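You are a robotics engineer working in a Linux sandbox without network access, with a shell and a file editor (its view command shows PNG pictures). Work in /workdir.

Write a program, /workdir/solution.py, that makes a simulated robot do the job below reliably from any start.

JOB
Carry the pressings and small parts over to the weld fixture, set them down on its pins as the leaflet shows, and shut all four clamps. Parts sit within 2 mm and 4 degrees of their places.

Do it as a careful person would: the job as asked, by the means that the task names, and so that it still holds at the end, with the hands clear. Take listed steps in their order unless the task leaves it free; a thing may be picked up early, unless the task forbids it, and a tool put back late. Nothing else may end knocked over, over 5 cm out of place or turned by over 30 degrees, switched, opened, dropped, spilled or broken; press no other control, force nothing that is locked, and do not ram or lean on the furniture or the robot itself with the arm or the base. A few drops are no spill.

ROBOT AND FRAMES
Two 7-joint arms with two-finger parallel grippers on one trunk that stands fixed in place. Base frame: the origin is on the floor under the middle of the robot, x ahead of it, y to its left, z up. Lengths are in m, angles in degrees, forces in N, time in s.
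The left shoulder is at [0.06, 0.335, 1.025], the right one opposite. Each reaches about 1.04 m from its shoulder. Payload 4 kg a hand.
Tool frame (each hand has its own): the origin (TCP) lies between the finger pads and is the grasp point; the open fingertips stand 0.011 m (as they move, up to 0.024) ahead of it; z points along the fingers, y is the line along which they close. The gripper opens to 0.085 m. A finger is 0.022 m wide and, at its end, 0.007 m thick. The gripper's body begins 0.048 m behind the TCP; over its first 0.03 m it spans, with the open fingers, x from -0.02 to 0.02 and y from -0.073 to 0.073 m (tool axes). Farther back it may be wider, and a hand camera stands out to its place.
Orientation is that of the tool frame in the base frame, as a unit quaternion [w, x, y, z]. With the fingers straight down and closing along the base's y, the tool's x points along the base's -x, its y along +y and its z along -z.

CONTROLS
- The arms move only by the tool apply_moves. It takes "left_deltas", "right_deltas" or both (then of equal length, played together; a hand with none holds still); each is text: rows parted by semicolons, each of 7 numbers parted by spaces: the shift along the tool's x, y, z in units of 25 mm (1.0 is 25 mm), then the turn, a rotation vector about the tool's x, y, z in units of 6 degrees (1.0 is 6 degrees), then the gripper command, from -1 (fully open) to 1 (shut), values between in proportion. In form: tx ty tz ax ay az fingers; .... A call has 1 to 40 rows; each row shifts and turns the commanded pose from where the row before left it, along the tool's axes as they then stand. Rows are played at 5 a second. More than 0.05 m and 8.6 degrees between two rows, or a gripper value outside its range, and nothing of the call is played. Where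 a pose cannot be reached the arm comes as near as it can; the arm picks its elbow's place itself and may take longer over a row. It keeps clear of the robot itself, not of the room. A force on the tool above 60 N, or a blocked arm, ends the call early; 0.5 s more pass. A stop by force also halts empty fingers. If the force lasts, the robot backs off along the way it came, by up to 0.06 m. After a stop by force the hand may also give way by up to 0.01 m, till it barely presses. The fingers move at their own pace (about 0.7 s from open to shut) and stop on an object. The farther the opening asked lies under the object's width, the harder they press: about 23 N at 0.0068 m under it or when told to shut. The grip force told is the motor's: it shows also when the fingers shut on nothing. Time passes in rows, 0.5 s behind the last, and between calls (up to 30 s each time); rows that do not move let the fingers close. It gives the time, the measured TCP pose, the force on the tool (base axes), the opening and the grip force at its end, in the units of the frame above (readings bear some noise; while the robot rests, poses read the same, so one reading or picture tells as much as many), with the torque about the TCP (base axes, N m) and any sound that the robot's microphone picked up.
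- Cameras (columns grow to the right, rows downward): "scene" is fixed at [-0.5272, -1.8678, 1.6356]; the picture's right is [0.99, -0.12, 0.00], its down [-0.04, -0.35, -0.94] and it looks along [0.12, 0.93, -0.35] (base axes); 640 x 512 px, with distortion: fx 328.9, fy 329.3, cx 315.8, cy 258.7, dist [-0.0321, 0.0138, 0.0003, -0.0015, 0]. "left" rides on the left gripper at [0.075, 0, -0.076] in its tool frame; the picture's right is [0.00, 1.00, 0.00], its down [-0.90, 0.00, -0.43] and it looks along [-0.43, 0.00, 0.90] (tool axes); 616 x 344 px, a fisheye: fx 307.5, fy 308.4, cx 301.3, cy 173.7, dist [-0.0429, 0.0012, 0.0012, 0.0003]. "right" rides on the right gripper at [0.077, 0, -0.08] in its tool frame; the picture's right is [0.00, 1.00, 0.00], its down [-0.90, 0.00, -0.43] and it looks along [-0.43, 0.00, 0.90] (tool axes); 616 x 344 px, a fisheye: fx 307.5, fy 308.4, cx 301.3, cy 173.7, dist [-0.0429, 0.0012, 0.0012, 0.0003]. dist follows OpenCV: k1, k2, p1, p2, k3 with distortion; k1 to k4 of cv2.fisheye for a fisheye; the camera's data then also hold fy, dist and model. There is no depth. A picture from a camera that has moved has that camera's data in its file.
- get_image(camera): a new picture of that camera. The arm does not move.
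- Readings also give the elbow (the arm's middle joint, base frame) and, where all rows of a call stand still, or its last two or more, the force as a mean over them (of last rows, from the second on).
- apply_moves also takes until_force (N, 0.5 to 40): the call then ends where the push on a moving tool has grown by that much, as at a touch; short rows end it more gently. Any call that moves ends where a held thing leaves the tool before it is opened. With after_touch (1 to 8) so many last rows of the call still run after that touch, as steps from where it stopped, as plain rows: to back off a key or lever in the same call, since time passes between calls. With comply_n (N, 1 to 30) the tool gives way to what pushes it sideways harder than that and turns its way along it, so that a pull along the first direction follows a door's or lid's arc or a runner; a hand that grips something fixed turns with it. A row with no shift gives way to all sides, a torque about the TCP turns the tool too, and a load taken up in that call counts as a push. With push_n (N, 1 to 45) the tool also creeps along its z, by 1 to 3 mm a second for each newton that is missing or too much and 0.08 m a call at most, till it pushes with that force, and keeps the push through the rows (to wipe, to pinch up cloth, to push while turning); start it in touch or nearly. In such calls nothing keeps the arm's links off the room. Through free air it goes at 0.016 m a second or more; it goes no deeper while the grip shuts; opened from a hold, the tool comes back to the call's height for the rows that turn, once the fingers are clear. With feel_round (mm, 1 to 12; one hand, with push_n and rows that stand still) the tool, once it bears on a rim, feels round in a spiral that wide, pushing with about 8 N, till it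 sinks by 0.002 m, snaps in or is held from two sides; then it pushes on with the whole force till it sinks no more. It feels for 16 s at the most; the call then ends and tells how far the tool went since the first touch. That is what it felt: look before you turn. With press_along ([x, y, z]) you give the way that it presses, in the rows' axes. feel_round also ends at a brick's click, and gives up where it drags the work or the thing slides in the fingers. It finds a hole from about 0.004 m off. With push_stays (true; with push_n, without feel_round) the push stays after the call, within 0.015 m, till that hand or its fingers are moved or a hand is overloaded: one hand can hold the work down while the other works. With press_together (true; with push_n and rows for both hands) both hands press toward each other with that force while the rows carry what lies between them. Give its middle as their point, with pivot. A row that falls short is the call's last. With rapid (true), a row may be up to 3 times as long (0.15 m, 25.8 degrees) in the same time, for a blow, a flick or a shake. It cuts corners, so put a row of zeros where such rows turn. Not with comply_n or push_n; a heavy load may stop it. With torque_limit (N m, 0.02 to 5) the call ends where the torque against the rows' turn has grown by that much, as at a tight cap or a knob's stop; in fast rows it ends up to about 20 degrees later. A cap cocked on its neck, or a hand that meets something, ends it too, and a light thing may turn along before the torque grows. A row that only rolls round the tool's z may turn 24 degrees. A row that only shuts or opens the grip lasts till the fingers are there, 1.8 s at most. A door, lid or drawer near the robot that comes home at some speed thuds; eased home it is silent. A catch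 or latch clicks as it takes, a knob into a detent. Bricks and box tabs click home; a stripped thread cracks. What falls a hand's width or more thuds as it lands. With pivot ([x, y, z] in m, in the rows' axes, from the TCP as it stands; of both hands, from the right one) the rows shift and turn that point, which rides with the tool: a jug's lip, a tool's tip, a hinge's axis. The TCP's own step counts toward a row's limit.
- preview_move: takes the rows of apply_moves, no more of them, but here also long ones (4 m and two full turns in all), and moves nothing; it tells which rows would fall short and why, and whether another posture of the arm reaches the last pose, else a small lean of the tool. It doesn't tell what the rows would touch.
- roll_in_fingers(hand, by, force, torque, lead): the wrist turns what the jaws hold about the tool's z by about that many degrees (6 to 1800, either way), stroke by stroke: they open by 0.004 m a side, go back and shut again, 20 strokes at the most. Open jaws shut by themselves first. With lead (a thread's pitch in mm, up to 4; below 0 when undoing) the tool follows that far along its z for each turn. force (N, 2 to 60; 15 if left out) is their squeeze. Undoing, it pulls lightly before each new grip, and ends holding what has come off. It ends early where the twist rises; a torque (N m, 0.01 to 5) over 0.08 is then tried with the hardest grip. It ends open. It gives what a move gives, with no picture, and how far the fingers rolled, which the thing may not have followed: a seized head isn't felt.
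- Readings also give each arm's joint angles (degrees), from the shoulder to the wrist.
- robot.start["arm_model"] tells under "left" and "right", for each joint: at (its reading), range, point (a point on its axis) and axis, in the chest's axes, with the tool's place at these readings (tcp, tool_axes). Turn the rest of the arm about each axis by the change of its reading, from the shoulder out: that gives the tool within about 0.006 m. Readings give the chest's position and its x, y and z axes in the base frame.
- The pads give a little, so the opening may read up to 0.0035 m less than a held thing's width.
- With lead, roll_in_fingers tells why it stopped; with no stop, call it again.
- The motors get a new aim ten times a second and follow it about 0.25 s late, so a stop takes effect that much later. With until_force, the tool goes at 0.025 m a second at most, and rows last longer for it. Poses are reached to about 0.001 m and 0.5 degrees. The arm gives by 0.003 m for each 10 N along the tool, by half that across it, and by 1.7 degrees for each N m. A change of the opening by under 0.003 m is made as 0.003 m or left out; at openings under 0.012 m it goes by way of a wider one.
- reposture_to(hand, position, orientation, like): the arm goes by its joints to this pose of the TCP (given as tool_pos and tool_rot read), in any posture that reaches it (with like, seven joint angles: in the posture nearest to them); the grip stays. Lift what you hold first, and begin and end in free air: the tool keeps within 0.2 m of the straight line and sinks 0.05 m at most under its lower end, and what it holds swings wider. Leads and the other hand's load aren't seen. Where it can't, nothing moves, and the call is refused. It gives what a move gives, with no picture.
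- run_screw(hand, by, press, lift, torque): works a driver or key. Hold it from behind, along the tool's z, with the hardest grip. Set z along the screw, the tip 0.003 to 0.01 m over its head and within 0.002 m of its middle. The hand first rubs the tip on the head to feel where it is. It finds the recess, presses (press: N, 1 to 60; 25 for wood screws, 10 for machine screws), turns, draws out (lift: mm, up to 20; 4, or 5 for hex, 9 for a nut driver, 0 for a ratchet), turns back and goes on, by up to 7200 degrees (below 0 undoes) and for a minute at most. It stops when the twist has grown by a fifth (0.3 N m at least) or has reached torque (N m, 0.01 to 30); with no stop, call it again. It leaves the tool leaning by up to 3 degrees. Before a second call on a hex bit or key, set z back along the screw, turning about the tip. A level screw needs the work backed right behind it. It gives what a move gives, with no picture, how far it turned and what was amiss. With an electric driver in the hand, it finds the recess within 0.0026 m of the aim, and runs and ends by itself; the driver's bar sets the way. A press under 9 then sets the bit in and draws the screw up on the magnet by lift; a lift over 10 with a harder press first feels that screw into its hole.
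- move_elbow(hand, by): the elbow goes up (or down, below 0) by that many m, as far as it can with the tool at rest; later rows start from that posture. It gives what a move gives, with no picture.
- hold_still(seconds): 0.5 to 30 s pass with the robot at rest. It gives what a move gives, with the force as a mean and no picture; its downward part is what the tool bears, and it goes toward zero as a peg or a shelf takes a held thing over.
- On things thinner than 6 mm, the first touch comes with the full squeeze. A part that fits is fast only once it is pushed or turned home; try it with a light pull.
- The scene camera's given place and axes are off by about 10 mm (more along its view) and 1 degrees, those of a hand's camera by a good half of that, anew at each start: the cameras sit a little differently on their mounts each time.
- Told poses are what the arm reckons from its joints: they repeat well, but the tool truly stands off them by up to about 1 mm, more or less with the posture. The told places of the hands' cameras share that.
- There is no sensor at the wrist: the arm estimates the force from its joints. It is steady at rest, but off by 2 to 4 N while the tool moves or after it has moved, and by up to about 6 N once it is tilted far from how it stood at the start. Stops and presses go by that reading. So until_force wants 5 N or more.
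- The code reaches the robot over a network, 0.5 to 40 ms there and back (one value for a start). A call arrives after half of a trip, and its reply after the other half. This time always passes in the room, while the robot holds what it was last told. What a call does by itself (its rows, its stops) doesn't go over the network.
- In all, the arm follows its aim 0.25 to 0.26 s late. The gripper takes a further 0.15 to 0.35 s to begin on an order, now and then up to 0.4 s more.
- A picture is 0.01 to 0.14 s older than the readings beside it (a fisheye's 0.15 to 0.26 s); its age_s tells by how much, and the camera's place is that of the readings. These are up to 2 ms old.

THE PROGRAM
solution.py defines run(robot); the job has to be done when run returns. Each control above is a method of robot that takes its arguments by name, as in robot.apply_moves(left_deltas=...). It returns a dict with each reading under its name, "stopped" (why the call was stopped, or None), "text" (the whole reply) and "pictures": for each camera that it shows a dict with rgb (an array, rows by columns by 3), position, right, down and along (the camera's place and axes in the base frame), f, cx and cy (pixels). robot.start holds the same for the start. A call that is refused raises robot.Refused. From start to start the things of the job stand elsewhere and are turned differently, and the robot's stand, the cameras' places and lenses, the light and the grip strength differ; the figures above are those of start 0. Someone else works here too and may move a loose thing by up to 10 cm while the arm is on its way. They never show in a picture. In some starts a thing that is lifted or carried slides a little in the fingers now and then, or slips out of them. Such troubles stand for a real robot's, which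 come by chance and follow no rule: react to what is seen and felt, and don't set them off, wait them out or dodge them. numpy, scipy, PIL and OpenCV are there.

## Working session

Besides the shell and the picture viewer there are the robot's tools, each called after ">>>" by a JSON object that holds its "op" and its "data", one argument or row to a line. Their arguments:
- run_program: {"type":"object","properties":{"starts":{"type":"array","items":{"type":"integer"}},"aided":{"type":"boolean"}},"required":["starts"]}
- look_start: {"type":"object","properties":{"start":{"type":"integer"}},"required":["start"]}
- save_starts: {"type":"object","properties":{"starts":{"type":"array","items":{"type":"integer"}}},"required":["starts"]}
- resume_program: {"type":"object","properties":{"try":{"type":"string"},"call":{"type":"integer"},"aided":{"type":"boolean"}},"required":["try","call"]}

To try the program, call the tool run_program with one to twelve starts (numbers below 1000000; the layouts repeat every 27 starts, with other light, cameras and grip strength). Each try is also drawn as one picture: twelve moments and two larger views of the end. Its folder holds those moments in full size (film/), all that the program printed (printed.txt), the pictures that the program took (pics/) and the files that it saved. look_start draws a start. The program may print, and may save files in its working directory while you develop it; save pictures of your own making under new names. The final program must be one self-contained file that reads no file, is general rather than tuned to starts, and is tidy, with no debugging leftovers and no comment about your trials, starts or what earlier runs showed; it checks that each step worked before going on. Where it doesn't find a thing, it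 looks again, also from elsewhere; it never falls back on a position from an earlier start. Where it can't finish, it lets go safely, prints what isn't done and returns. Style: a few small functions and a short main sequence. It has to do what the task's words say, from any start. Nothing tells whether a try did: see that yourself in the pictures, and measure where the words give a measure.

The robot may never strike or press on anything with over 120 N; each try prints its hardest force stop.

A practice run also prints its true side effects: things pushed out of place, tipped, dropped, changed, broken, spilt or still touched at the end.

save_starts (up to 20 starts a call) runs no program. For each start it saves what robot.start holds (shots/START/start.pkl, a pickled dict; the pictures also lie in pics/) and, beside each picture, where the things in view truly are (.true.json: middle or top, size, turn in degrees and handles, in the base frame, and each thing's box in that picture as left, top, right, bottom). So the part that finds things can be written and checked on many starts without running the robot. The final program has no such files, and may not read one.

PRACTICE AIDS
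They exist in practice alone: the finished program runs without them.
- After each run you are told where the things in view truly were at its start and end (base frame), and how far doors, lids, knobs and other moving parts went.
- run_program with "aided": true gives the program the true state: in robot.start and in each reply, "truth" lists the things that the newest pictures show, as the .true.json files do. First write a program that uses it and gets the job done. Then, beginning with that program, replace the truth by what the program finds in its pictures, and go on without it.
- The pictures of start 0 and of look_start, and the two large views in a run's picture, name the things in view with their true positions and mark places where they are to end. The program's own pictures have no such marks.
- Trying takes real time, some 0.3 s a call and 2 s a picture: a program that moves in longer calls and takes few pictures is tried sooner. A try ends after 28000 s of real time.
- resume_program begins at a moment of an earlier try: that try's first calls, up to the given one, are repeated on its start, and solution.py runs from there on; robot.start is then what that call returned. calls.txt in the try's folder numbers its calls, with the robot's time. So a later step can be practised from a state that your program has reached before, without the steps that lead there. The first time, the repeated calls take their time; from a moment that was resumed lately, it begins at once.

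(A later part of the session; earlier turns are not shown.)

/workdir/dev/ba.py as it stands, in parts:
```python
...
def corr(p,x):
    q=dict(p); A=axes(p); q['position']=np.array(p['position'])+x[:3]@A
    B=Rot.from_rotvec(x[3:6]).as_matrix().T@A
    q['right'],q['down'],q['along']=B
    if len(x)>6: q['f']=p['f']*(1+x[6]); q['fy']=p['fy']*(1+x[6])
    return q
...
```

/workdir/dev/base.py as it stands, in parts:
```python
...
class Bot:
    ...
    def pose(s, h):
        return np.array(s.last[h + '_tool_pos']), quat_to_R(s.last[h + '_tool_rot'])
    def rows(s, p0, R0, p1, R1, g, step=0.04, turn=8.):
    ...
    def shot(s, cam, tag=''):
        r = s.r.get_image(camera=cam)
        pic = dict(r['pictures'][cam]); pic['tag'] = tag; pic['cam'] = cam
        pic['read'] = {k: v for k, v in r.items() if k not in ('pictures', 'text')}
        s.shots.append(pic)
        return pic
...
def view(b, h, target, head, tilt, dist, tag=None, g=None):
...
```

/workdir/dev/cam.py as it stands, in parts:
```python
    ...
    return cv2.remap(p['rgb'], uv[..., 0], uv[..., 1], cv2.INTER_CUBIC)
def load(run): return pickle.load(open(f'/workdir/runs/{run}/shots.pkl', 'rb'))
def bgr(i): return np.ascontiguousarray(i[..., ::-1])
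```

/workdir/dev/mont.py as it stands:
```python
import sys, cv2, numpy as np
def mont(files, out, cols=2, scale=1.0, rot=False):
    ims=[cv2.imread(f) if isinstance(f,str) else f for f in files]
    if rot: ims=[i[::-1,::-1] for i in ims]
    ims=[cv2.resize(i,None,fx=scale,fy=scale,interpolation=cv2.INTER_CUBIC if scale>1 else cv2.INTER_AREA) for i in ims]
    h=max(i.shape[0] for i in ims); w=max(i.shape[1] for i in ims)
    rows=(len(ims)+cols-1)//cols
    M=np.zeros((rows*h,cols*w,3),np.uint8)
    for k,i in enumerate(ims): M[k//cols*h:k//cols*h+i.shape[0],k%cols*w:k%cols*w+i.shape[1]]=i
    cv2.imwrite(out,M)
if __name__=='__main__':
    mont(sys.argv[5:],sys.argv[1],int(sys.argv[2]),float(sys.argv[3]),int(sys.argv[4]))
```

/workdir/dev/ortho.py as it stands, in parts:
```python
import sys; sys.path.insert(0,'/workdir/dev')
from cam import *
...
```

View /tmp/m.png

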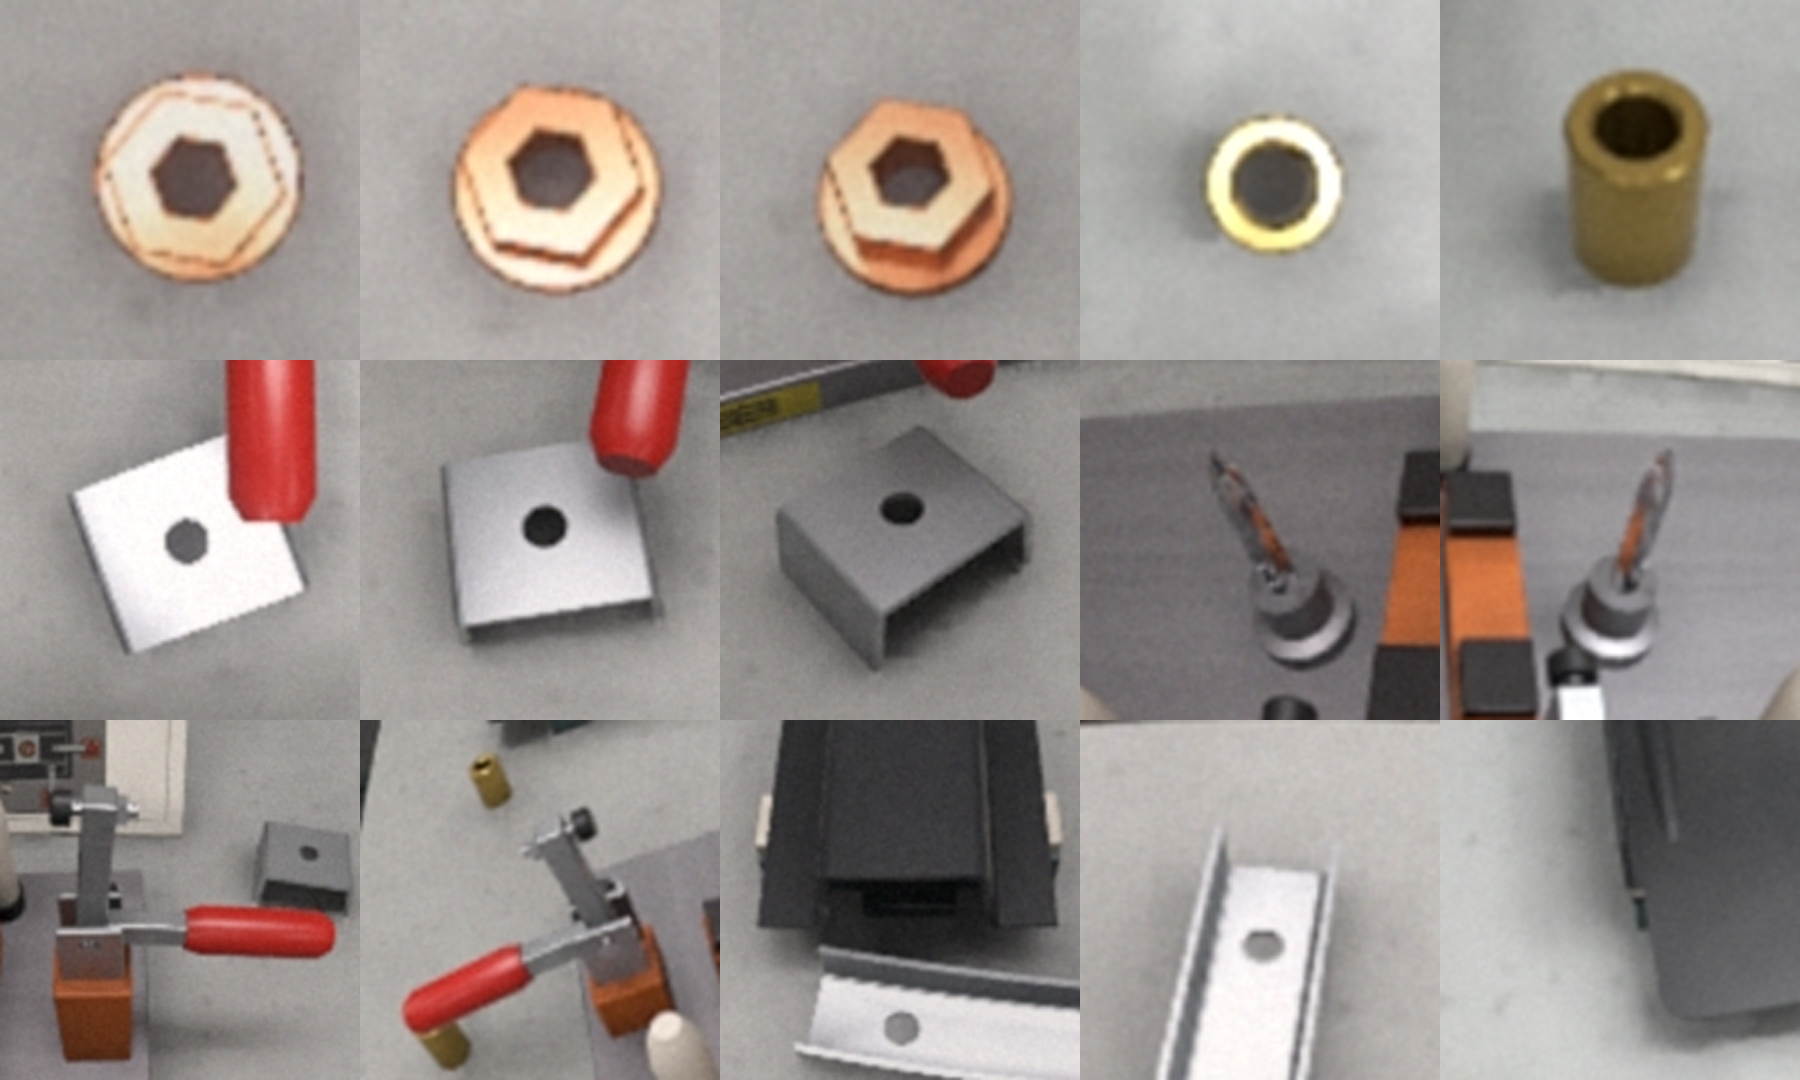

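```bash
mkdir -p /workdir/src; cd /workdir; cat > src/10_geometry.py <<'E'
import cv2
import numpy as np
from scipy.spatial import ConvexHull
from scipy.spatial.transform import Rotation


# ---------------------------------------------------------------- poses (4 x 4, mm and degrees)

def shift(x=0., y=0., z=0.):
    pose = np.eye(4)
    pose[:3, 3] = x, y, z
    return pose


def turn(x=0., y=0., z=0.):
    pose = np.eye(4)
    pose[:3, :3] = Rotation.from_rotvec([x, y, z], degrees=True).as_matrix()
    return pose


def nudge(v):
    """The pose of a shift v[:3] and a rotation vector v[3:]."""
    return shift(*v[:3]) @ turn(*v[3:])


def between(a, b):
    """The nudge that leads from pose a to pose b, in a's axes."""
    d = inv(a) @ b
    return np.r_[d[:3, 3], Rotation.from_matrix(d[:3, :3]).as_rotvec(degrees=True)]


def inv(pose):
    out = np.eye(4)
    out[:3, :3] = pose[:3, :3].T
    out[:3, 3] = -pose[:3, :3].T @ pose[:3, 3]
    return out


def put(pose, points):
    return np.asarray(points, float) @ pose[:3, :3].T + pose[:3, 3]


def heading(v):
    return np.degrees(np.arctan2(v[1], v[0]))


def wrap(angle, period=360.):
    return (angle + period / 2) % period - period / 2


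def tilt_of(pose):
    return np.degrees(np.arccos(np.clip(pose[2, 2], -1, 1)))


# ---------------------------------------------------------------- shapes

class Solid:
    """A convex body, with its faces as half spaces and its edges with their two normals."""

    def __init__(self, points, matched=True):
        self.points, self.matched = np.array(points, float), matched
        hull = ConvexHull(self.points)
        self.planes = np.unique(hull.equations.round(6), axis=0)
        self.edges = np.array([
            [*self.points[np.delete(hull.simplices[i], k)], hull.equations[i, :3], hull.equations[j, :3]]
            for i in range(len(hull.simplices)) for k, j in enumerate(hull.neighbors[i])
            if i < j and hull.equations[i, :3] @ hull.equations[j, :3] < 0.9999])

    def at(self, pose):
        return Solid(put(pose, self.points), self.matched)

    def gap(self, points):
        """At most the distance of each point from the body; below zero inside it."""
        return (points @ self.planes[:, :3].T + self.planes[:, 3]).max(-1)

    def hides(self, points, eye):
        depth = points @ self.planes[:, :3].T + self.planes[:, 3] + 0.3
        rate = (eye - points) @ self.planes[:, :3].T
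        cross = -depth / np.where(np.abs(rate) < 1e-9, 1e-9, rate)
        enter = np.where(rate <= -1e-9, cross, 0).max(1)
        leave = np.where(rate > -1e-9, cross, 1).min(1)
        return np.maximum(enter, 0) < np.minimum(leave, 1)


def box(x, y, z, matched=True):
    """Each side is a range, or a half width about zero."""
    x, y, z = ((-s, s) if np.isscalar(s) else s for s in (x, y, z))
    return Solid([(a, b, c) for a in x for b in y for c in z], matched)


def circle(x, y, z, radius, sides=20):
    a = np.arange(sides) * 2 * np.pi / sides
    return np.c_[x + radius * np.cos(a), y + radius * np.sin(a), np.full(sides, z)]


def post(x, y, levels, sides=20, matched=True):
    """An upright round body through (height, radius) levels."""
    return Solid(np.vstack([circle(x, y, z, r, sides) for z, r in levels]), matched)


def rim(points, up=1.):
    """The edges of a hole or a mark in a level face."""
    return np.array([[a, b, (0, 0, up), (0, 0, up / 2)] for a, b in zip(points, np.roll(points, 1, 0))])


class Shape:
    def __init__(self, solids, rims=(), spacing=3.):
        self.solids = solids
        edges = np.vstack([s.edges for s in solids if s.matched] + list(rims))
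        length = np.linalg.norm(edges[:, 1] - edges[:, 0], axis=1)
        count = np.ceil(length / spacing).astype(int)
        along = np.concatenate([(np.arange(n) + .5) / n for n in count])[:, None]
        edges = np.repeat(edges, count, 0)
        points = edges[:, 0] + along * (edges[:, 1] - edges[:, 0])
        self.points, self.normals = points, edges[:, 2:]
        self.tangents = (edges[:, 1] - edges[:, 0]) / np.repeat(length, count)[:, None]
        self.sharp = (edges[:, 2] * edges[:, 3]).sum(1) < 0.7
        self.corners = np.vstack([s.points for s in solids])

    def outline(self, eye):
        """Which edge points an eye sees, at a place in the shape's own frame."""
        facing = np.einsum('ijk,ik->ij', self.normals, eye - self.points) > 0
        index = np.flatnonzero(np.where(self.sharp, facing.any(1), facing[:, 0] != facing[:, 1]))
        for solid in self.solids:
            index = index[~solid.hides(self.points[index], eye)]
        return index
E
cat > src/30_views.py <<'E'


# ---------------------------------------------------------------- pictures and edge fitting

class View:
    """A hand camera's picture. mount is that camera's own, shared correction."""

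    def __init__(self, picture, mount, tool, opening):
        self.rgb = picture['rgb']
        self.smooth = cv2.GaussianBlur(np.sqrt(self.rgb.astype(np.float32) * 128), (0, 0), 0.7)
        self.focal = np.array([picture['f'], picture['fy']])
        self.centre = np.array([picture['cx'], picture['cy']])
        self.dist = np.array(picture['dist'])
        axes = np.array([picture['right'], picture['down'], picture['along']]).T
        self.told = shift(*np.array(picture['position']) * 1000)
        self.told[:3, :3] = Rotation.from_matrix(axes).as_matrix()
        self.mount, self.tool, self.opening = mount, tool, opening

    @property
    def pose(self):
        return self.told @ nudge(self.mount)

    def pixels(self, local):
        off = np.hypot(local[..., 0], local[..., 1]) + 1e-9
        angle = np.arctan2(off, local[..., 2])
        bent = angle * np.polyval(np.r_[self.dist[::-1], 1], angle ** 2)
        return self.centre + self.focal * local[..., :2] * (bent / off)[..., None]

    def project(self, points):
        return self.pixels(put(inv(self.pose), points))

    def rays(self, pixels):
        flat = (np.asarray(pixels, float) - self.centre) / self.focal
        bent = angle = np.linalg.norm(flat, axis=-1, keepdims=True) + 1e-9
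        for _ in range(6):
            angle = bent / np.polyval(np.r_[self.dist[::-1], 1], angle ** 2)
        return np.concatenate([np.sin(angle) * flat / bent, np.cos(angle)], -1) @ self.pose[:3, :3].T

    def on_level(self, pixels, z):
        eye, rays = self.pose[:3, 3], self.rays(pixels)
        return eye + rays * (z - eye[2]) / np.minimum(rays[..., 2:], -1e-6)

    def shows(self, points, covers=()):
        """Which points lie in the picture, behind neither the fingers nor a (shape, pose) of covers."""
        pixels = self.project(points)
        index = np.flatnonzero(((pixels > 4) & (pixels < np.array(self.rgb.shape[1::-1]) - 5)).all(1)
                               & (np.linalg.norm(pixels - self.centre, axis=1) < 295))
        for shape, pose in [(fingers(round(self.opening)), self.tool), *covers]:
            local, eye = put(inv(pose), points), put(inv(pose), self.pose[:3, 3])
            for solid in shape.solids:
                index = index[~solid.hides(local[index], eye)]
        return index

    def sample(self, pixels, image=None):
        pixels = pixels.astype(np.float32)
        return cv2.remap(self.smooth if image is None else image, pixels[..., 0], pixels[..., 1],
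                         cv2.INTER_LINEAR, borderMode=cv2.BORDER_REPLICATE)


def match_edges(view, shape, pose, reach, covers=()):
    """For each edge point in sight, the colour step across it within reach pixels.

    Gives the points, their normals and matches in the picture, and the matches' weights.
    """
    index = shape.outline(put(inv(pose), view.pose[:3, 3]))
    index = index[view.shows(put(pose, shape.points[index]), covers)]
    points = shape.points[index]
    if len(points) == 0:
        return points, np.zeros((0, 2)), np.zeros((0, 2)), np.zeros(0)
    pixels = view.project(put(pose, points))
    along = view.project(put(pose, points + .1 * shape.tangents[index])) - pixels
    along /= np.linalg.norm(along, axis=1, keepdims=True) + 1e-12
    across = along[:, ::-1] * (1, -1)
    steps = np.arange(-reach - 1, reach + 1.1, .5)
    line = pixels[:, None] + steps[:, None] * across[:, None]
    profile = sum(view.sample(line + side * along[:, None]) for side in (-1.5, 0, 1.5)) / 3
    slope = np.linalg.norm(profile[:, 2:] - profile[:, :-2], axis=2)
    before, here, after = slope[:, :-2], slope[:, 1:-1], slope[:, 2:]
    merit = np.sqrt(here) * ((here >= before) & (here > after)) * np.exp(-(steps[2:-2] / reach) ** 2)
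    best = np.arange(len(points)), merit.argmax(1)
    bend = np.minimum(before[best] - 2 * here[best] + after[best], -1e-6)
    offset = steps[2:-2][best[1]] + np.clip((before[best] - after[best]) / bend / 4, -.25, .25)
    weight = np.clip((here[best] - 3) / 8, 0, 1) * (merit[best] > 0)
    return points, across, pixels + offset[:, None] * across, weight


def fit(shape, pose, views, slack, covers=(), reaches=(8, 5, 3, 2, 2), mount_slack=None):
    """Moves a shape onto its edges in the views; slack is how far it may go, as a nudge.

    With mount_slack the camera's mount is solved too. Gives the pose and the share of edges found.
    """
    mount = views[0].mount
    slack = np.r_[slack, np.zeros(6) if mount_slack is None else mount_slack]
    free, state = np.flatnonzero(slack), np.r_[np.zeros(6), mount]

    def misses(s):
        return np.concatenate([
            ((v.pixels(put(inv(v.told @ nudge(s[6:])) @ pose @ nudge(s[:6]), m[0])) - m[2]) * m[1]).sum(1)
            for v, m in zip(views, matches)])

    for reach in reaches:
        matches = [match_edges(v, shape, pose @ nudge(state[:6]), reach, covers) for v in views]
        strength = np.concatenate([m[3] for m in matches])
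        if len(strength) < 10:
            return pose, 0.
        miss = misses(state)
        slopes = np.array([misses(state + .01 * np.eye(12)[k]) - miss for k in free]).T / .01
        step = np.zeros(len(free))
        for _ in range(6):
            weight = strength / (1 + ((miss + slopes @ step) / (.25 * reach)) ** 2)
            normal = slopes.T @ (slopes * weight[:, None]) + np.diag(slack[free] ** -2.)
            step = -np.linalg.solve(normal, slopes.T @ (weight * miss) + state[free] / slack[free] ** 2)
        state[free] += step
        mount[:] = state[6:]
    return pose @ nudge(state[:6]), float(np.mean(strength * (np.abs(misses(state)) < 1.)))
E
cat > dev/lib.py <<'E'
"""loads the src pieces into one namespace, for offline work"""
import glob, pickle, json, sys, os
sys.path.insert(0,'/workdir/dev')
from mont import mont
for f in sorted(glob.glob('/workdir/src/*.py')): exec(compile(open(f).read(), f, 'exec'))
def tool_of(read, h):
    T = shift(*np.array(read[h + '_tool_pos']) * 1000); q = read[h + '_tool_rot']
    T[:3, :3] = Rotation.from_quat([*q[1:], q[0]]).as_matrix(); return T
def load_views(run, mounts=None):
    mounts = mounts or {'left': np.zeros(6), 'right': np.zeros(6)}; out = []
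    for p in pickle.load(open(f'/workdir/runs/{run}/shots.pkl', 'rb')):
        v = View(p, mounts[p['cam']], tool_of(p['read'], p['cam']), p['read'][p['cam'] + '_width'] * 1000); v.cam = p['cam']; v.tag = p['tag']; v.read = p['read']; out.append(v)
    return out
def draw(view, items, sc=2, crop=None, covers=(), size=None):
    im = cv2.resize(np.ascontiguousarray(view.rgb[..., ::-1]), None, fx=sc, fy=sc, interpolation=cv2.INTER_CUBIC)
    for k, (shape, pose) in enumerate(items):
        i = shape.outline(put(inv(pose), view.pose[:3, 3])); P = put(pose, shape.points[i])
        if shape is not fingers(round(view.opening)): P = P[view.shows(P, covers)]
        for u in (view.project(P) + .5) * sc - .5:
            cv2.circle(im, tuple((u * 16).astype(int)), 14, [(0, 255, 0), (255, 0, 255), (255, 255, 0)][k % 3], -1, cv2.LINE_AA, 4)
    if crop is not None:
        u, v = ((view.project(np.array(crop[0], float)) + .5) * sc).astype(int); s = int(crop[1] * sc)
        u = np.clip(u, 0, im.shape[1]); v = np.clip(v, 0, im.shape[0])
        im = np.pad(im, ((s, s), (s, s), (0, 0)))[v:v + 2 * s, u:u + 2 * s]
    return im
E
cat > src/20_models.py <<'E'
from functools import lru_cache
@lru_cache(None)
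def fingers(opening):
    o = opening / 2
    return Shape([box(13, (s * (o - 1), s * (o + 12)), (-30, 26)) for s in (1, -1)] + [box(22, (s * (o - 5), s * (o + 35)), (-60, -5)) for s in (1, -1)])
E
cat > dev/shapefit.py <<'E'
from lib import *
def shapefit(gen, P, views, pose, slack, covers=(), reaches=(4,3,2,2,1.5), mounts=True, fixed=(), perview=(.5,.1)):
    """gen(P)->Shape. Solves shape params, pose, mounts, per-view corrections. Shape derivative via nearest sample on the same index."""
    keys=[k for k in P if k not in fixed]; P=dict(P); nv=len(views)
    ms={}; [ms.setdefault(v.cam,v.mount) for v in views]; cams=list(ms)
    told=[v.told.copy() for v in views]; pv=np.zeros((nv,6)); x=np.zeros(6)
    P0=dict(P)
    for reach in reaches:
        sh=gen(P); T=pose@nudge(x)
        from scipy.spatial import cKDTree
        D=[]
        for k in keys:
            Q=dict(P); Q[k]+=0.02; s2=gen(Q)
            t=cKDTree(np.c_[s2.points,np.abs(s2.tangents)*.05,(s2.normals.sum(1))*.05]); d,j=t.query(np.c_[sh.points,np.abs(sh.tangents)*.05,sh.normals.sum(1)*.05])
            dd=(s2.points[j]-sh.points)/.02; dd[d>.1]=0; D.append(dd)
        D=np.array(D).reshape(len(keys),-1,3); tree=cKDTree(sh.points)
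        n=len(keys)+6+6*len(cams)+6*nv; Js=[];rs=[];ws=[]
        for a,v in enumerate(views):
            v.told=told[a]@nudge(pv[a])
            pts,nr,q,w=match_edges(v,sh,T,reach,covers)
            if not len(pts): continue
            idx=tree.query(pts)[1]
            def f(pp,dx=np.zeros(6),dm=np.zeros(6)): return ((v.pixels(put(inv(v.told@nudge(v.mount+dm))@pose@nudge(x+dx),pp))-q)*nr).sum(1)
            r=f(pts); J=np.zeros((len(r),n))
            for k in range(len(keys)): J[:,k]=(f(pts+.01*D[k][idx])-r)/.01
            for k in range(6):
                e=np.eye(6)[k]*.01; J[:,len(keys)+k]=(f(pts,dx=e)-r)/.01
                g=(f(pts,dm=e)-r)/.01; J[:,len(keys)+6+6*cams.index(v.cam)+k]=g; J[:,len(keys)+6+6*len(cams)+6*a+k]=g
            Js.append(J);rs.append(r);ws.append(w)
        J=np.vstack(Js);r=np.concatenate(rs);w0=np.concatenate(ws)*.15
        sig=np.r_[np.full(len(keys),3.),np.maximum(slack,1e-5),np.tile([8,8,12,1,1,1] if mounts else [1e-5]*6,len(cams)),np.tile([perview[0]]*3+[perview[1]]*3,nv)]
        cur=np.r_[[P[k]-P0[k] for k in keys],x,*[ms[c] if mounts else np.zeros(6) for c in cams],pv.ravel()]
        st=np.zeros(n)
        for _ in range(6):
            w=w0/(1+((r+J@st)/(.25*reach))**2); H=J.T@(J*w[:,None])+np.diag(sig**-2.); st=-np.linalg.solve(H,J.T@(w*r)+cur/sig**2)
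        for k,key in enumerate(keys): P[key]+=st[k]
        o=len(keys); x+=st[o:o+6]; o+=6
        for c in cams: ms[c]+=st[o:o+6]; o+=6
        pv+=st[o:].reshape(nv,6)
    sd=np.sqrt(np.diag(np.linalg.inv(H)))
    print('med',np.median(abs(r+J@st)).round(3),'pose',x.round(2),{c:ms[c].round(2) for c in cams},'pv rms',pv.std(0).round(2))
    print(', '.join(f'{k}={P[k]:.2f}'+(f'({sd[i]:.1f})' if sd[i]>.15 else '') for i,k in enumerate(keys)))
    for a,v in enumerate(views): v.told=told[a]@nudge(pv[a])
    return P,pose@nudge(x)
E
cat > /tmp/a.py <<'E'
import sys; sys.path.insert(0,'dev')
from shapefit import *
M={'left':np.array([-1.6,-.9,-12,0,0,0.06]),'right':np.array([9.3,-.7,-2.9,-.07,.35,1.19])}
V=load_views('006_start0',M)
def lever(p):
    return [box((-7,7),6,(0,58),False), box((-22,18),8,(46,62),False), box((-12,12),11,(-16,10),False), box((-90,0),9,(-16,8),False)]
def gen(p):
    S=[box((p['px0'],p['px1']),p['py'],(0,p['pz']))]; R=[]
    for s in (1,-1):
        S+=[box(p['rx'],(s*p['ry0'],s*p['ry1']),(p['pz']-1,p['rz']))]
        S+=[box((t*p['dx0'],t*p['dx1']),(s*p['dy0'],s*p['dy1']),(p['rz']-1,p['dz'])) for t in (1,-1)]
        S+=[box(p['ex'],(s*p['ey0'],s*p['ey1']),(p['pz']-1,p['ez']))]
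        S+=[box((p['fx0'],p['fx1']),(s*p['fy0'],s*p['fy1']),(p['pz']-1,p['fz']))]
        for x,y in ((p['gx0'],p['gy0']),(p['gx1'],p['gy1'])):
            S+=[post(x,s*y,[(p['cz']-1,p['gr']),(p['gz0'],p['gr']),(p['gz1'],p['gr1'])]),post(x,s*y,[(p['pz']-1,p['cr']),(p['cz'],p['cr'])])]
        S+=[post(0,s*p['ny'],[(p['pz']-1,p['nr0']),(p['nz0'],p['nr0'])]),post(0,s*p['ny'],[(p['nz0']-1,p['nr1']),(p['nz1'],p['nr1'])]),post(0,s*p['ny'],[(p['nz1']-1,p['nr2']),(p['nz2'],p['nr2']),(p['nz3'],p['nr3'])])]
        S+=[post(x,s*p['by'],[(p['pz']-1,p['br']),(p['bz'],p['br'])],12) for x in (p['bx0'],p['bx1'])]
        S+=[l.at(shift(-79,s*108,60)) for l in lever(p)]+[l.at(shift(0,s*168,88)@turn(z=-s*90)) for l in lever(p)]
    return Shape(S,spacing=3.)
P=dict(px0=-101,px1=91,py=191,pz=15,rx=46,ry0=102,ry1=126,rz=33,dx0=22,dx1=44,dy0=103,dy1=125,dz=40,ex=15,ey0=157,ey1=186,ez=70,fx0=-96,fx1=-66,fy0=93,fy1=123,fz=42,gx0=-61,gy0=37,gx1=70,gy1=124,gr=8.5,gz0=72,gz1=87,gr1=4.5,cr=10.5,cz=21,ny=72,nr0=15,nz0=19,nr1=10,nz1=34,nr2=4.5,nz2=82,nz3=96,nr3=1.2,by=174,br=5.5,bz=21,bx0=-85,bx1=75)
P={k:float(v) for k,v in P.items()}
W=[v for v in V if v.tag=='fix']
for v in (W[0],W[-1]): print(fit(gen(P),shift(715,-70,740),[w for w in W if w.cam==v.cam],[3,3,0,0,0,1],mount_slack=[8,8,12,1,1,1])[1],v.mount)
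P,T=shapefit(gen,P,W,shift(715,-70,740),[3,3,0,0,0,1],reaches=(4,4,3,3,2,2,2,1.5))
pickle.dump((P,M),open('/tmp/fix.pkl','wb'))
mont([draw(W[k],[(gen(P),T)],2.5)[:,150:1390] for k in (2,9)],'/tmp/m.png',1)
E
time python3 /tmp/a.py
```

```text
Traceback (most recent call last):
  File "/tmp/a.py", line 4, in <module>
    V=load_views('006_start0',M)
  File "/workdir/dev/lib.py", line 12, in load_views
    v = View(p, mounts[p['cam']], tool_of(p['read'], p['cam']), p['read'][p['cam'] + '_width'] * 1000); v.cam = p['cam']; v.tag = p['tag']; v.read = p['read']; out.append(v)
                                  ~~~~~~~^^^^^^^^^^^^^^^^^^^^^
  File "/workdir/dev/lib.py", line 7, in tool_of
    T = shift(*np.array(read[h + '_tool_pos']) * 1000); q = read[h + '_tool_rot']
                        ~~~~^^^^^^^^^^^^^^^^^
KeyError: 'right_tool_pos'

real	0m0.749s
user	0m0.679s
sys	0m0.131s
```

View /tmp/m.png

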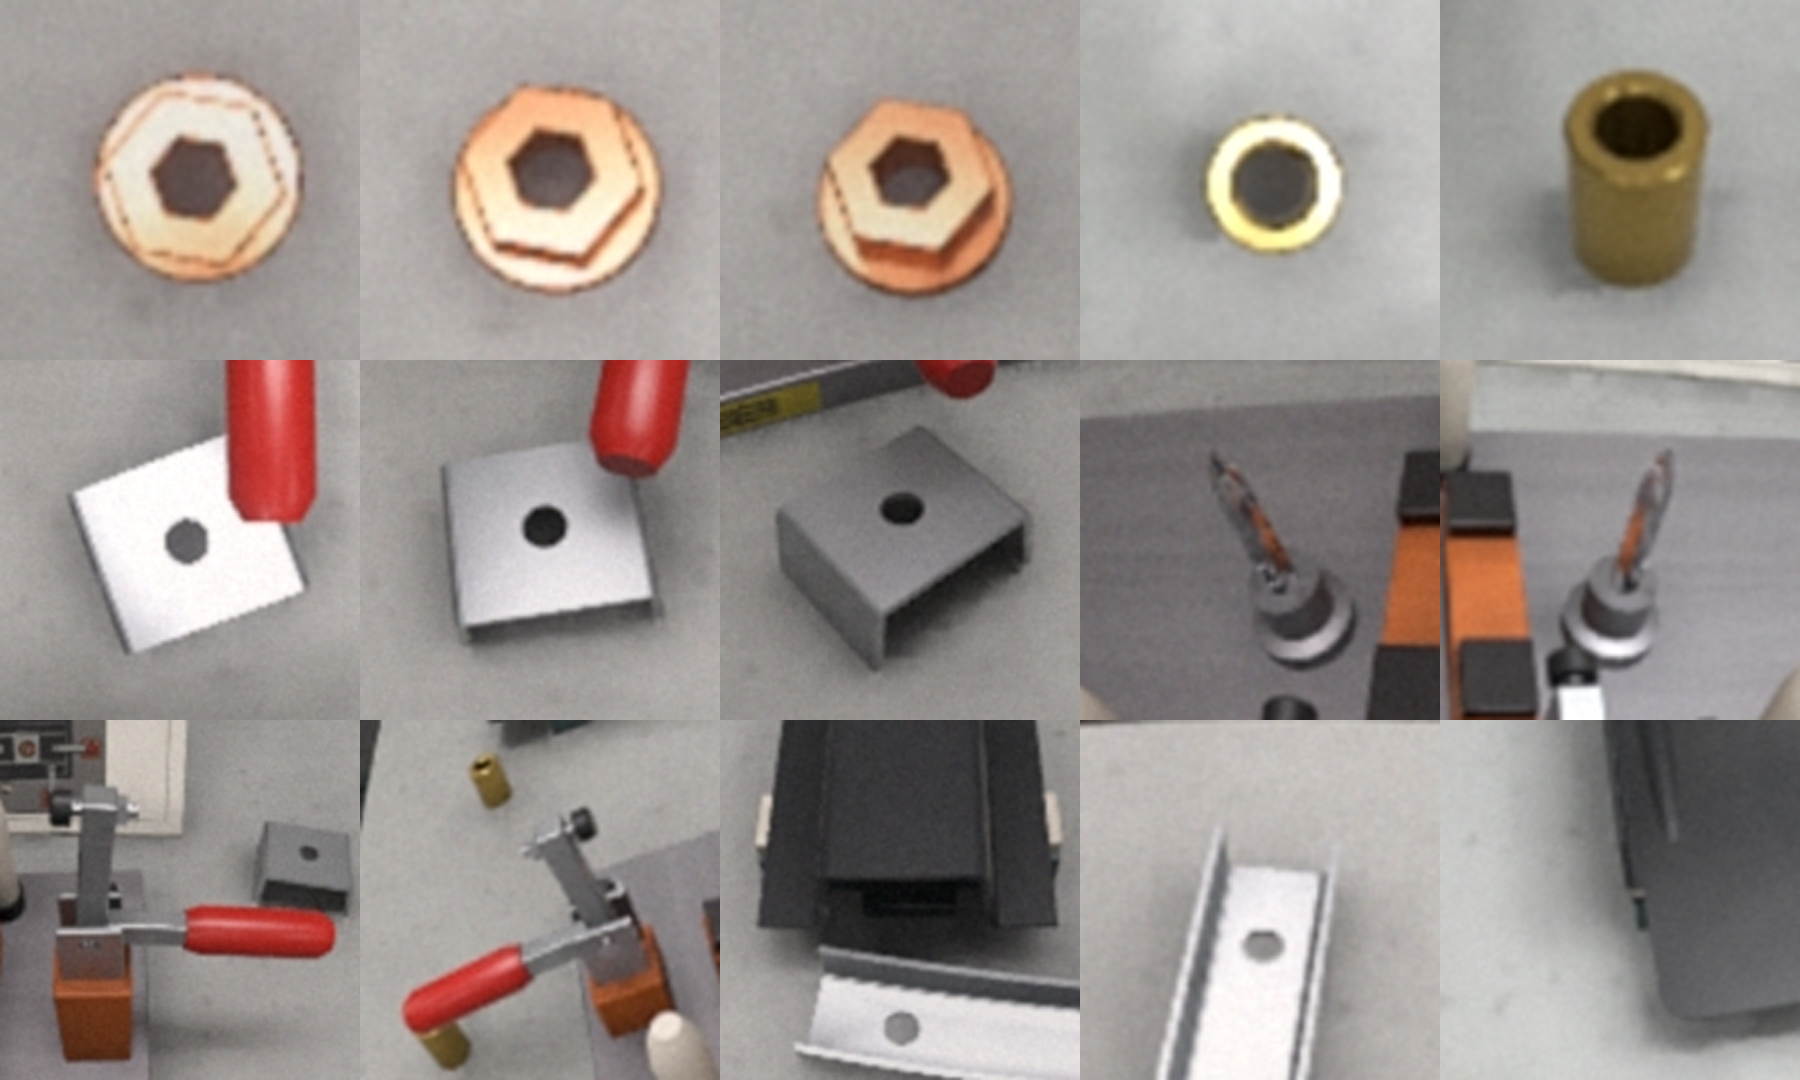

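```bash
cd /workdir; python3 - <<'E'
import re
s=open('dev/lib.py').read()
s=s.replace("        v = View(p, mounts[p['cam']], tool_of(p['read'], p['cam']), p['read'][p['cam'] + '_width'] * 1000); v.cam","""        if p['cam'] + '_tool_pos' in p['read']: v = View(p, mounts[p['cam']], tool_of(p['read'], p['cam']), p['read'][p['cam'] + '_width'] * 1000)
        else:
            v = View(p, mounts[p['cam']], None, 85.); v.tool = v.told @ inv(shift(76, 0, -78) @ turn(y=-25.5) @ turn(z=90))
        v.cam""")
open('dev/lib.py','w').write(s)
s=open('dev/base.py').read()
s=s.replace("for k, v in r.items() if k not in","for k, v in s.last.items() if k not in")
open('dev/base.py','w').write(s)
E
cat > /tmp/b.py <<'E'
import sys; sys.path.insert(0,'dev')
from lib import *
for s in (0,1,2,3,4,27):
    d=pickle.load(open(f'shots/{s}/start.pkl','rb'))
    for h in ('left','right'):
        p=d['pictures'][h]; v=View(p,np.zeros(6),None,85)
        print(s,h,between(tool_of(d,h)@shift(76, 0, -78) @ turn(y=-25.5) @ turn(z=90),v.told).round(1),p['f'],p['cx'],p['cy'],p['dist'],p['rgb'].shape)
E
python3 /tmp/b.py; time python3 /tmp/a.py
```

```text
0 left [-0.8 -0.5  2.2 -0.  -0.  -0.1] 307.5 301.3 173.7 [-0.0429  0.0012  0.0012  0.0003] (344, 616, 3)
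0 right [ 0.1  0.4 -2.6 -0.  -0.1 -0.1] 307.5 301.3 173.7 [-0.0429  0.0012  0.0012  0.0003] (344, 616, 3)
1 left [-0.7  1.  -1.9  0.  -0.  -0. ] 307.5 301.3 173.7 [-0.0429  0.0012  0.0012  0.0003] (344, 616, 3)
1 right [ 0.4  0.5 -2.7  0.1 -0.1 -0. ] 307.5 301.3 173.7 [-0.0429  0.0012  0.0012  0.0003] (344, 616, 3)
2 left [ 0.2 -0.6 -2.5 -0.   0.   0.1] 307.5 301.3 173.7 [-0.0429  0.0012  0.0012  0.0003] (344, 616, 3)
2 right [-0.7  0.1 -2.8 -0.   0.1  0.1] 307.5 301.3 173.7 [-0.0429  0.0012  0.0012  0.0003] (344, 616, 3)
3 left [ 1.1 -0.2 -2.5 -0.1 -0.1  0. ] 307.5 301.3 173.7 [-0.0429  0.0012  0.0012  0.0003] (344, 616, 3)
3 right [-0.2 -0.1 -3.2 -0.1 -0.1 -0.1] 307.5 301.3 173.7 [-0.0429  0.0012  0.0012  0.0003] (344, 616, 3)
4 left [-1.  -0.2 -2.3  0.2  0.  -0. ] 307.5 301.3 173.7 [-0.0429  0.0012  0.0012  0.0003] (344, 616, 3)
4 right [ 0.1  0.9 -2.7  0.2  0.  -0. ] 307.5 301.3 173.7 [-0.0429  0.0012  0.0012  0.0003] (344, 616, 3)
27 left [ 0.8  0.6 -2.  -0.1 -0.1 -0.1] 307.5 301.3 173.7 [-0.0429  0.0012  0.0012  0.0003] (344, 616, 3)
27 right [ 0.2 -0.1 -3.2 -0.1 -0.   0. ] 307.5 301.3 173.7 [-0.0429  0.0012  0.0012  0.0003] (344, 616, 3)
0.4823048412799835 [10.95944755 -0.07065692 -4.38185564  0.09094699 -0.02942152  0.97977197]
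0.5295003056526184 [ -6.47209591  -0.39114293 -19.24014057   0.14708016   0.69575571
   0.35357096]
med 0.34 pose [-0.06 -1.5  -0.   -0.   -0.   -0.1 ] {'right': array([ 9.49,  0.34, -3.13,  0.09,  0.21,  1.06]), 'left': array([-2.560e+00, -1.080e+00, -1.788e+01, -5.000e-02,  5.000e-02,
        1.000e-02])} pv rms [0.13 0.12 0.16 0.03 0.03 0.02]
px0=-101.14(0.3), px1=91.00(0.4), py=189.08(0.5), pz=15.34(0.7), rx=45.72(0.2), ry0=100.13(0.3), ry1=124.19(0.3), rz=32.33(0.6), dx0=20.51(0.2), dx1=45.50(0.2), dy0=101.26(0.3), dy1=122.91(0.4), dz=40.72(0.6), ex=14.54, ey0=154.96(0.4), ey1=181.71(0.5), ez=65.83(0.7), fx0=-92.50(0.4), fx1=-65.88(0.3), fy0=93.45(0.4), fy1=122.87(0.4), fz=38.27(0.9), gx0=-61.67(0.2), gy0=35.03, gx1=69.37(0.2), gy1=122.02(0.3), gr=8.90, gz0=74.01(1.3), gz1=87.79(0.6), gr1=4.57, cr=10.80, cz=17.37(0.7), ny=70.04(0.2), nr0=15.92, nz0=23.05(0.7), nr1=10.86, nz1=40.68(0.7), nr2=4.55, nz2=83.80(1.5), nz3=99.64(0.8), nr3=1.34(0.2), by=172.12(0.5), br=5.26(0.2), bz=18.87(1.0), bx0=-85.21(0.5), bx1=74.86(0.5)
real	0m25.938s
user	0m27.433s
sys	0m0.448s
```

View /tmp/m.png

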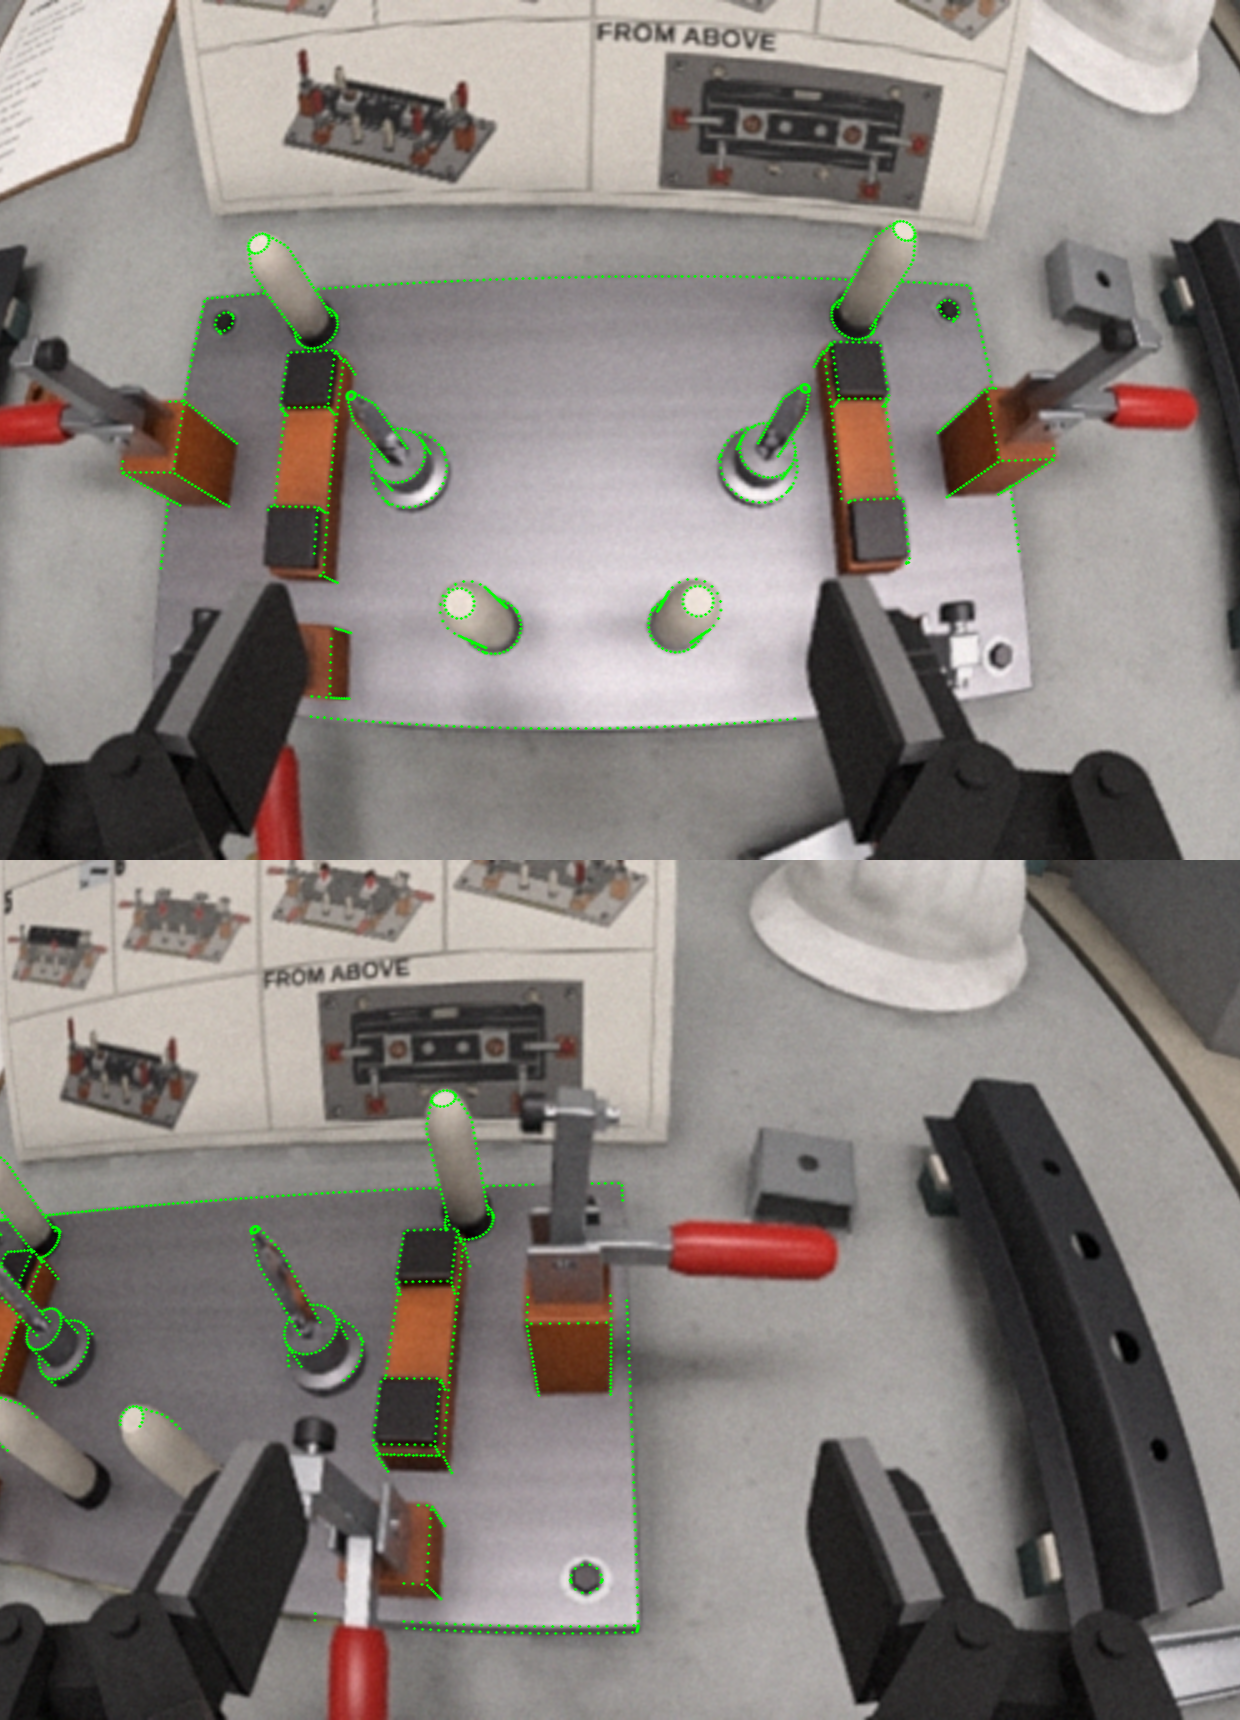

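```bash
cd /workdir; cat > /tmp/a.py <<'E'
import sys; sys.path.insert(0,'dev')
from shapefit import *
P,M=pickle.load(open('/tmp/fix.pkl','rb'))
V=load_views('006_start0',M)
def F(p): return {k:float(v) for k,v in p.items()}
def floor(p):
    c=p['c']; out=[(x,s*y) for s in (1,-1) for x,y in ((p['x0'],p['L']-c),(p['x0']+c*.3,p['L']-c*.3),(p['x0']+c,p['L']),(p['x1']-c,p['L']),(p['x1']-c*.3,p['L']-c*.3),(p['x1'],p['L']-c))]
    return Shape([Solid([(x,y,z) for x,y in out for z in (0,2)]),box((p['fx'],p['fx']+2),p['fl'],(0,p['fz']))],[rim(circle(0,s*p['hy'],2,p['hr'])) for s in (1,-1)]+[rim(circle(0,0,2,p['cr'])),rim(np.array([(p['lx0'],p['ly'],2),(p['lx0'],-p['ly'],2),(p['lx1'],-p['ly'],2),(p['lx1'],p['ly'],2)]))])
def cross(p):
    return Shape([Solid([(s*x,t*p['L'],z) for s in (1,-1) for t in (1,-1) for x,z in ((p['wb'],1),(p['wt'],p['h']))]),box(p['W'],p['L'],(0,2))],[rim(circle(0,s*p['hy'],p['h'],p['hr'])) for s in (1,-1)]+[rim(circle(0,s*p['cy'],p['h'],p['cr'])) for s in (1,-1)])
def chan(p):
    return Shape([box(p['W'],p['L'],(0,p['t']))]+[box((s*p['W'],s*(p['W']-p['t2'])),p['L'],(0,p['h'])) for s in (1,-1)],[rim(circle(0,s*p['hy'],p['t'],p['hr'])) for s in (1,-1)],2)
def brk(p):
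    return Shape([box(p['W'],p['L'],(p['h']-p['t'],p['h']))]+[box((s*p['W'],s*(p['W']-p['t'])),p['L'],(0,p['h']-p['t'])) for s in (1,-1)],[rim(circle(0,0,p['h'],p['hr']))],1.5)
def nut(p): return Shape([post(0,0,[(0,p['R']),(p['t'],p['R'])]),post(0,0,[(p['t'],p['r']),(p['h'],p['r'])],6)],[rim(circle(0,0,p['h'],p['hr'],6))],1.5)
def tube(p): return Shape([post(0,0,[(0,p['R']),(p['h'],p['R'])])],[rim(circle(0,0,p['h'],p['hr']))],1.5)
ims=[]
for tag,gen,p,T,show,cr in [
 ('F',floor,dict(x0=-52,x1=58,L=140,c=8,fx=58,fl=105,fz=26,hy=70,hr=5,cr=9,lx0=38,lx1=50,ly=18),shift(715,316,764)@turn(z=90),(1,3),150),
 ('X',cross,dict(L=130,wb=23,wt=20,h=30,W=40,hy=70,hr=5,cy=25,cr=8),shift(715,-455,764)@turn(z=90),(2,4),150),
 ('C',chan,dict(L=95,W=15.5,t=1.5,t2=1.5,h=16,hy=70,hr=5),shift(553,-522,740)@turn(z=170),(1,2),150),
 ('b',brk,dict(L=20,W=25.5,t=2,h=22,hr=5),shift(547,-160,740)@turn(z=-70),(1,3),60),
 ('n',nut,dict(R=13,t=3,r=11.5,h=13,hr=5.5),shift(526,-298,740)@turn(z=109),(1,3),40),
 ('t',tube,dict(R=9,h=26,hr=5.5),shift(574,224,740),(1,2),40)]:
    W=[v for v in V if v.tag==tag]; p=F(p); print(tag)
    p,T=shapefit(gen,p,W,T,[3,3,.5,0,0,0 if tag=='t' else 3],reaches=(6,5,4,3,3,2,2,2,1.5),mounts=False,perview=(.3,.05))
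    ims+=[draw(W[k],[(gen(p),T)],200/cr,(T[:3,3]+(0,0,10),cr))[:400,:400] for k in show]
mont(ims,'/tmp/m.png',4)
E
time python3 /tmp/a.py
```

```text
F
med 0.349 pose [-3.2   0.23 -0.08  0.    0.   -0.13] {'left': array([-2.560e+00, -1.080e+00, -1.788e+01, -5.000e-02,  5.000e-02,
        1.000e-02])} pv rms [0.13 0.05 0.06 0.01 0.02 0.  ]
x0=-50.09(0.3), x1=60.12(0.3), L=139.38(0.2), c=8.08(1.2), fx=61.10(0.3), fl=105.50(0.7), fz=21.74(0.6), hy=69.86(0.3), hr=4.24(0.2), cr=8.48(0.3), lx0=42.50(0.4), lx1=54.36(0.4), ly=18.36(0.5)
X
med 0.387 pose [-1.08  0.67 -0.31  0.    0.   -0.08] {'right': array([ 9.49,  0.34, -3.13,  0.09,  0.21,  1.06])} pv rms [0.16 0.11 0.06 0.01 0.02 0.  ]
L=129.65(0.4), wb=23.68(0.6), wt=18.42(0.2), h=30.67(0.5), W=39.82, hy=69.96(0.3), hr=4.49(0.2), cy=24.91(0.3), cr=7.63(0.2)
C
med 0.149 pose [ 0.09 -0.79  0.12  0.    0.    0.43] {'right': array([ 9.49,  0.34, -3.13,  0.09,  0.21,  1.06])} pv rms [0.2  0.14 0.05 0.01 0.02 0.01]
L=93.67(0.4), W=15.00, t=9.50(1.0), t2=-0.02, h=9.71(0.9), hy=69.46(0.5), hr=4.54(0.4)
b
med 0.335 pose [ 1.07 -0.26 -0.04  0.   -0.   -0.48] {'right': array([ 9.49,  0.34, -3.13,  0.09,  0.21,  1.06])} pv rms [0.2  0.06 0.01 0.01 0.02 0.  ]
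L=20.45(0.2), W=21.70(0.2), t=0.12(0.3), h=20.10(0.8), hr=4.89(0.2)
n
med 0.497 pose [-1.12  0.41  0.03 -0.   -0.    0.87] {'right': array([ 9.49,  0.34, -3.13,  0.09,  0.21,  1.06])} pv rms [0.03 0.04 0.01 0.   0.   0.  ]
R=12.43, t=2.77(1.4), r=12.33(0.2), h=12.27(1.4), hr=5.00(0.3)
t
med 0.231 pose [-0.13 -0.8   0.04  0.   -0.    0.  ] {'left': array([-2.560e+00, -1.080e+00, -1.788e+01, -5.000e-02,  5.000e-02,
        1.000e-02])} pv rms [0.03 0.03 0.   0.   0.   0.  ]
R=8.62, h=25.78(0.8), hr=5.38(0.2)
real	0m3.115s
user	0m4.953s
sys	0m0.325s
```

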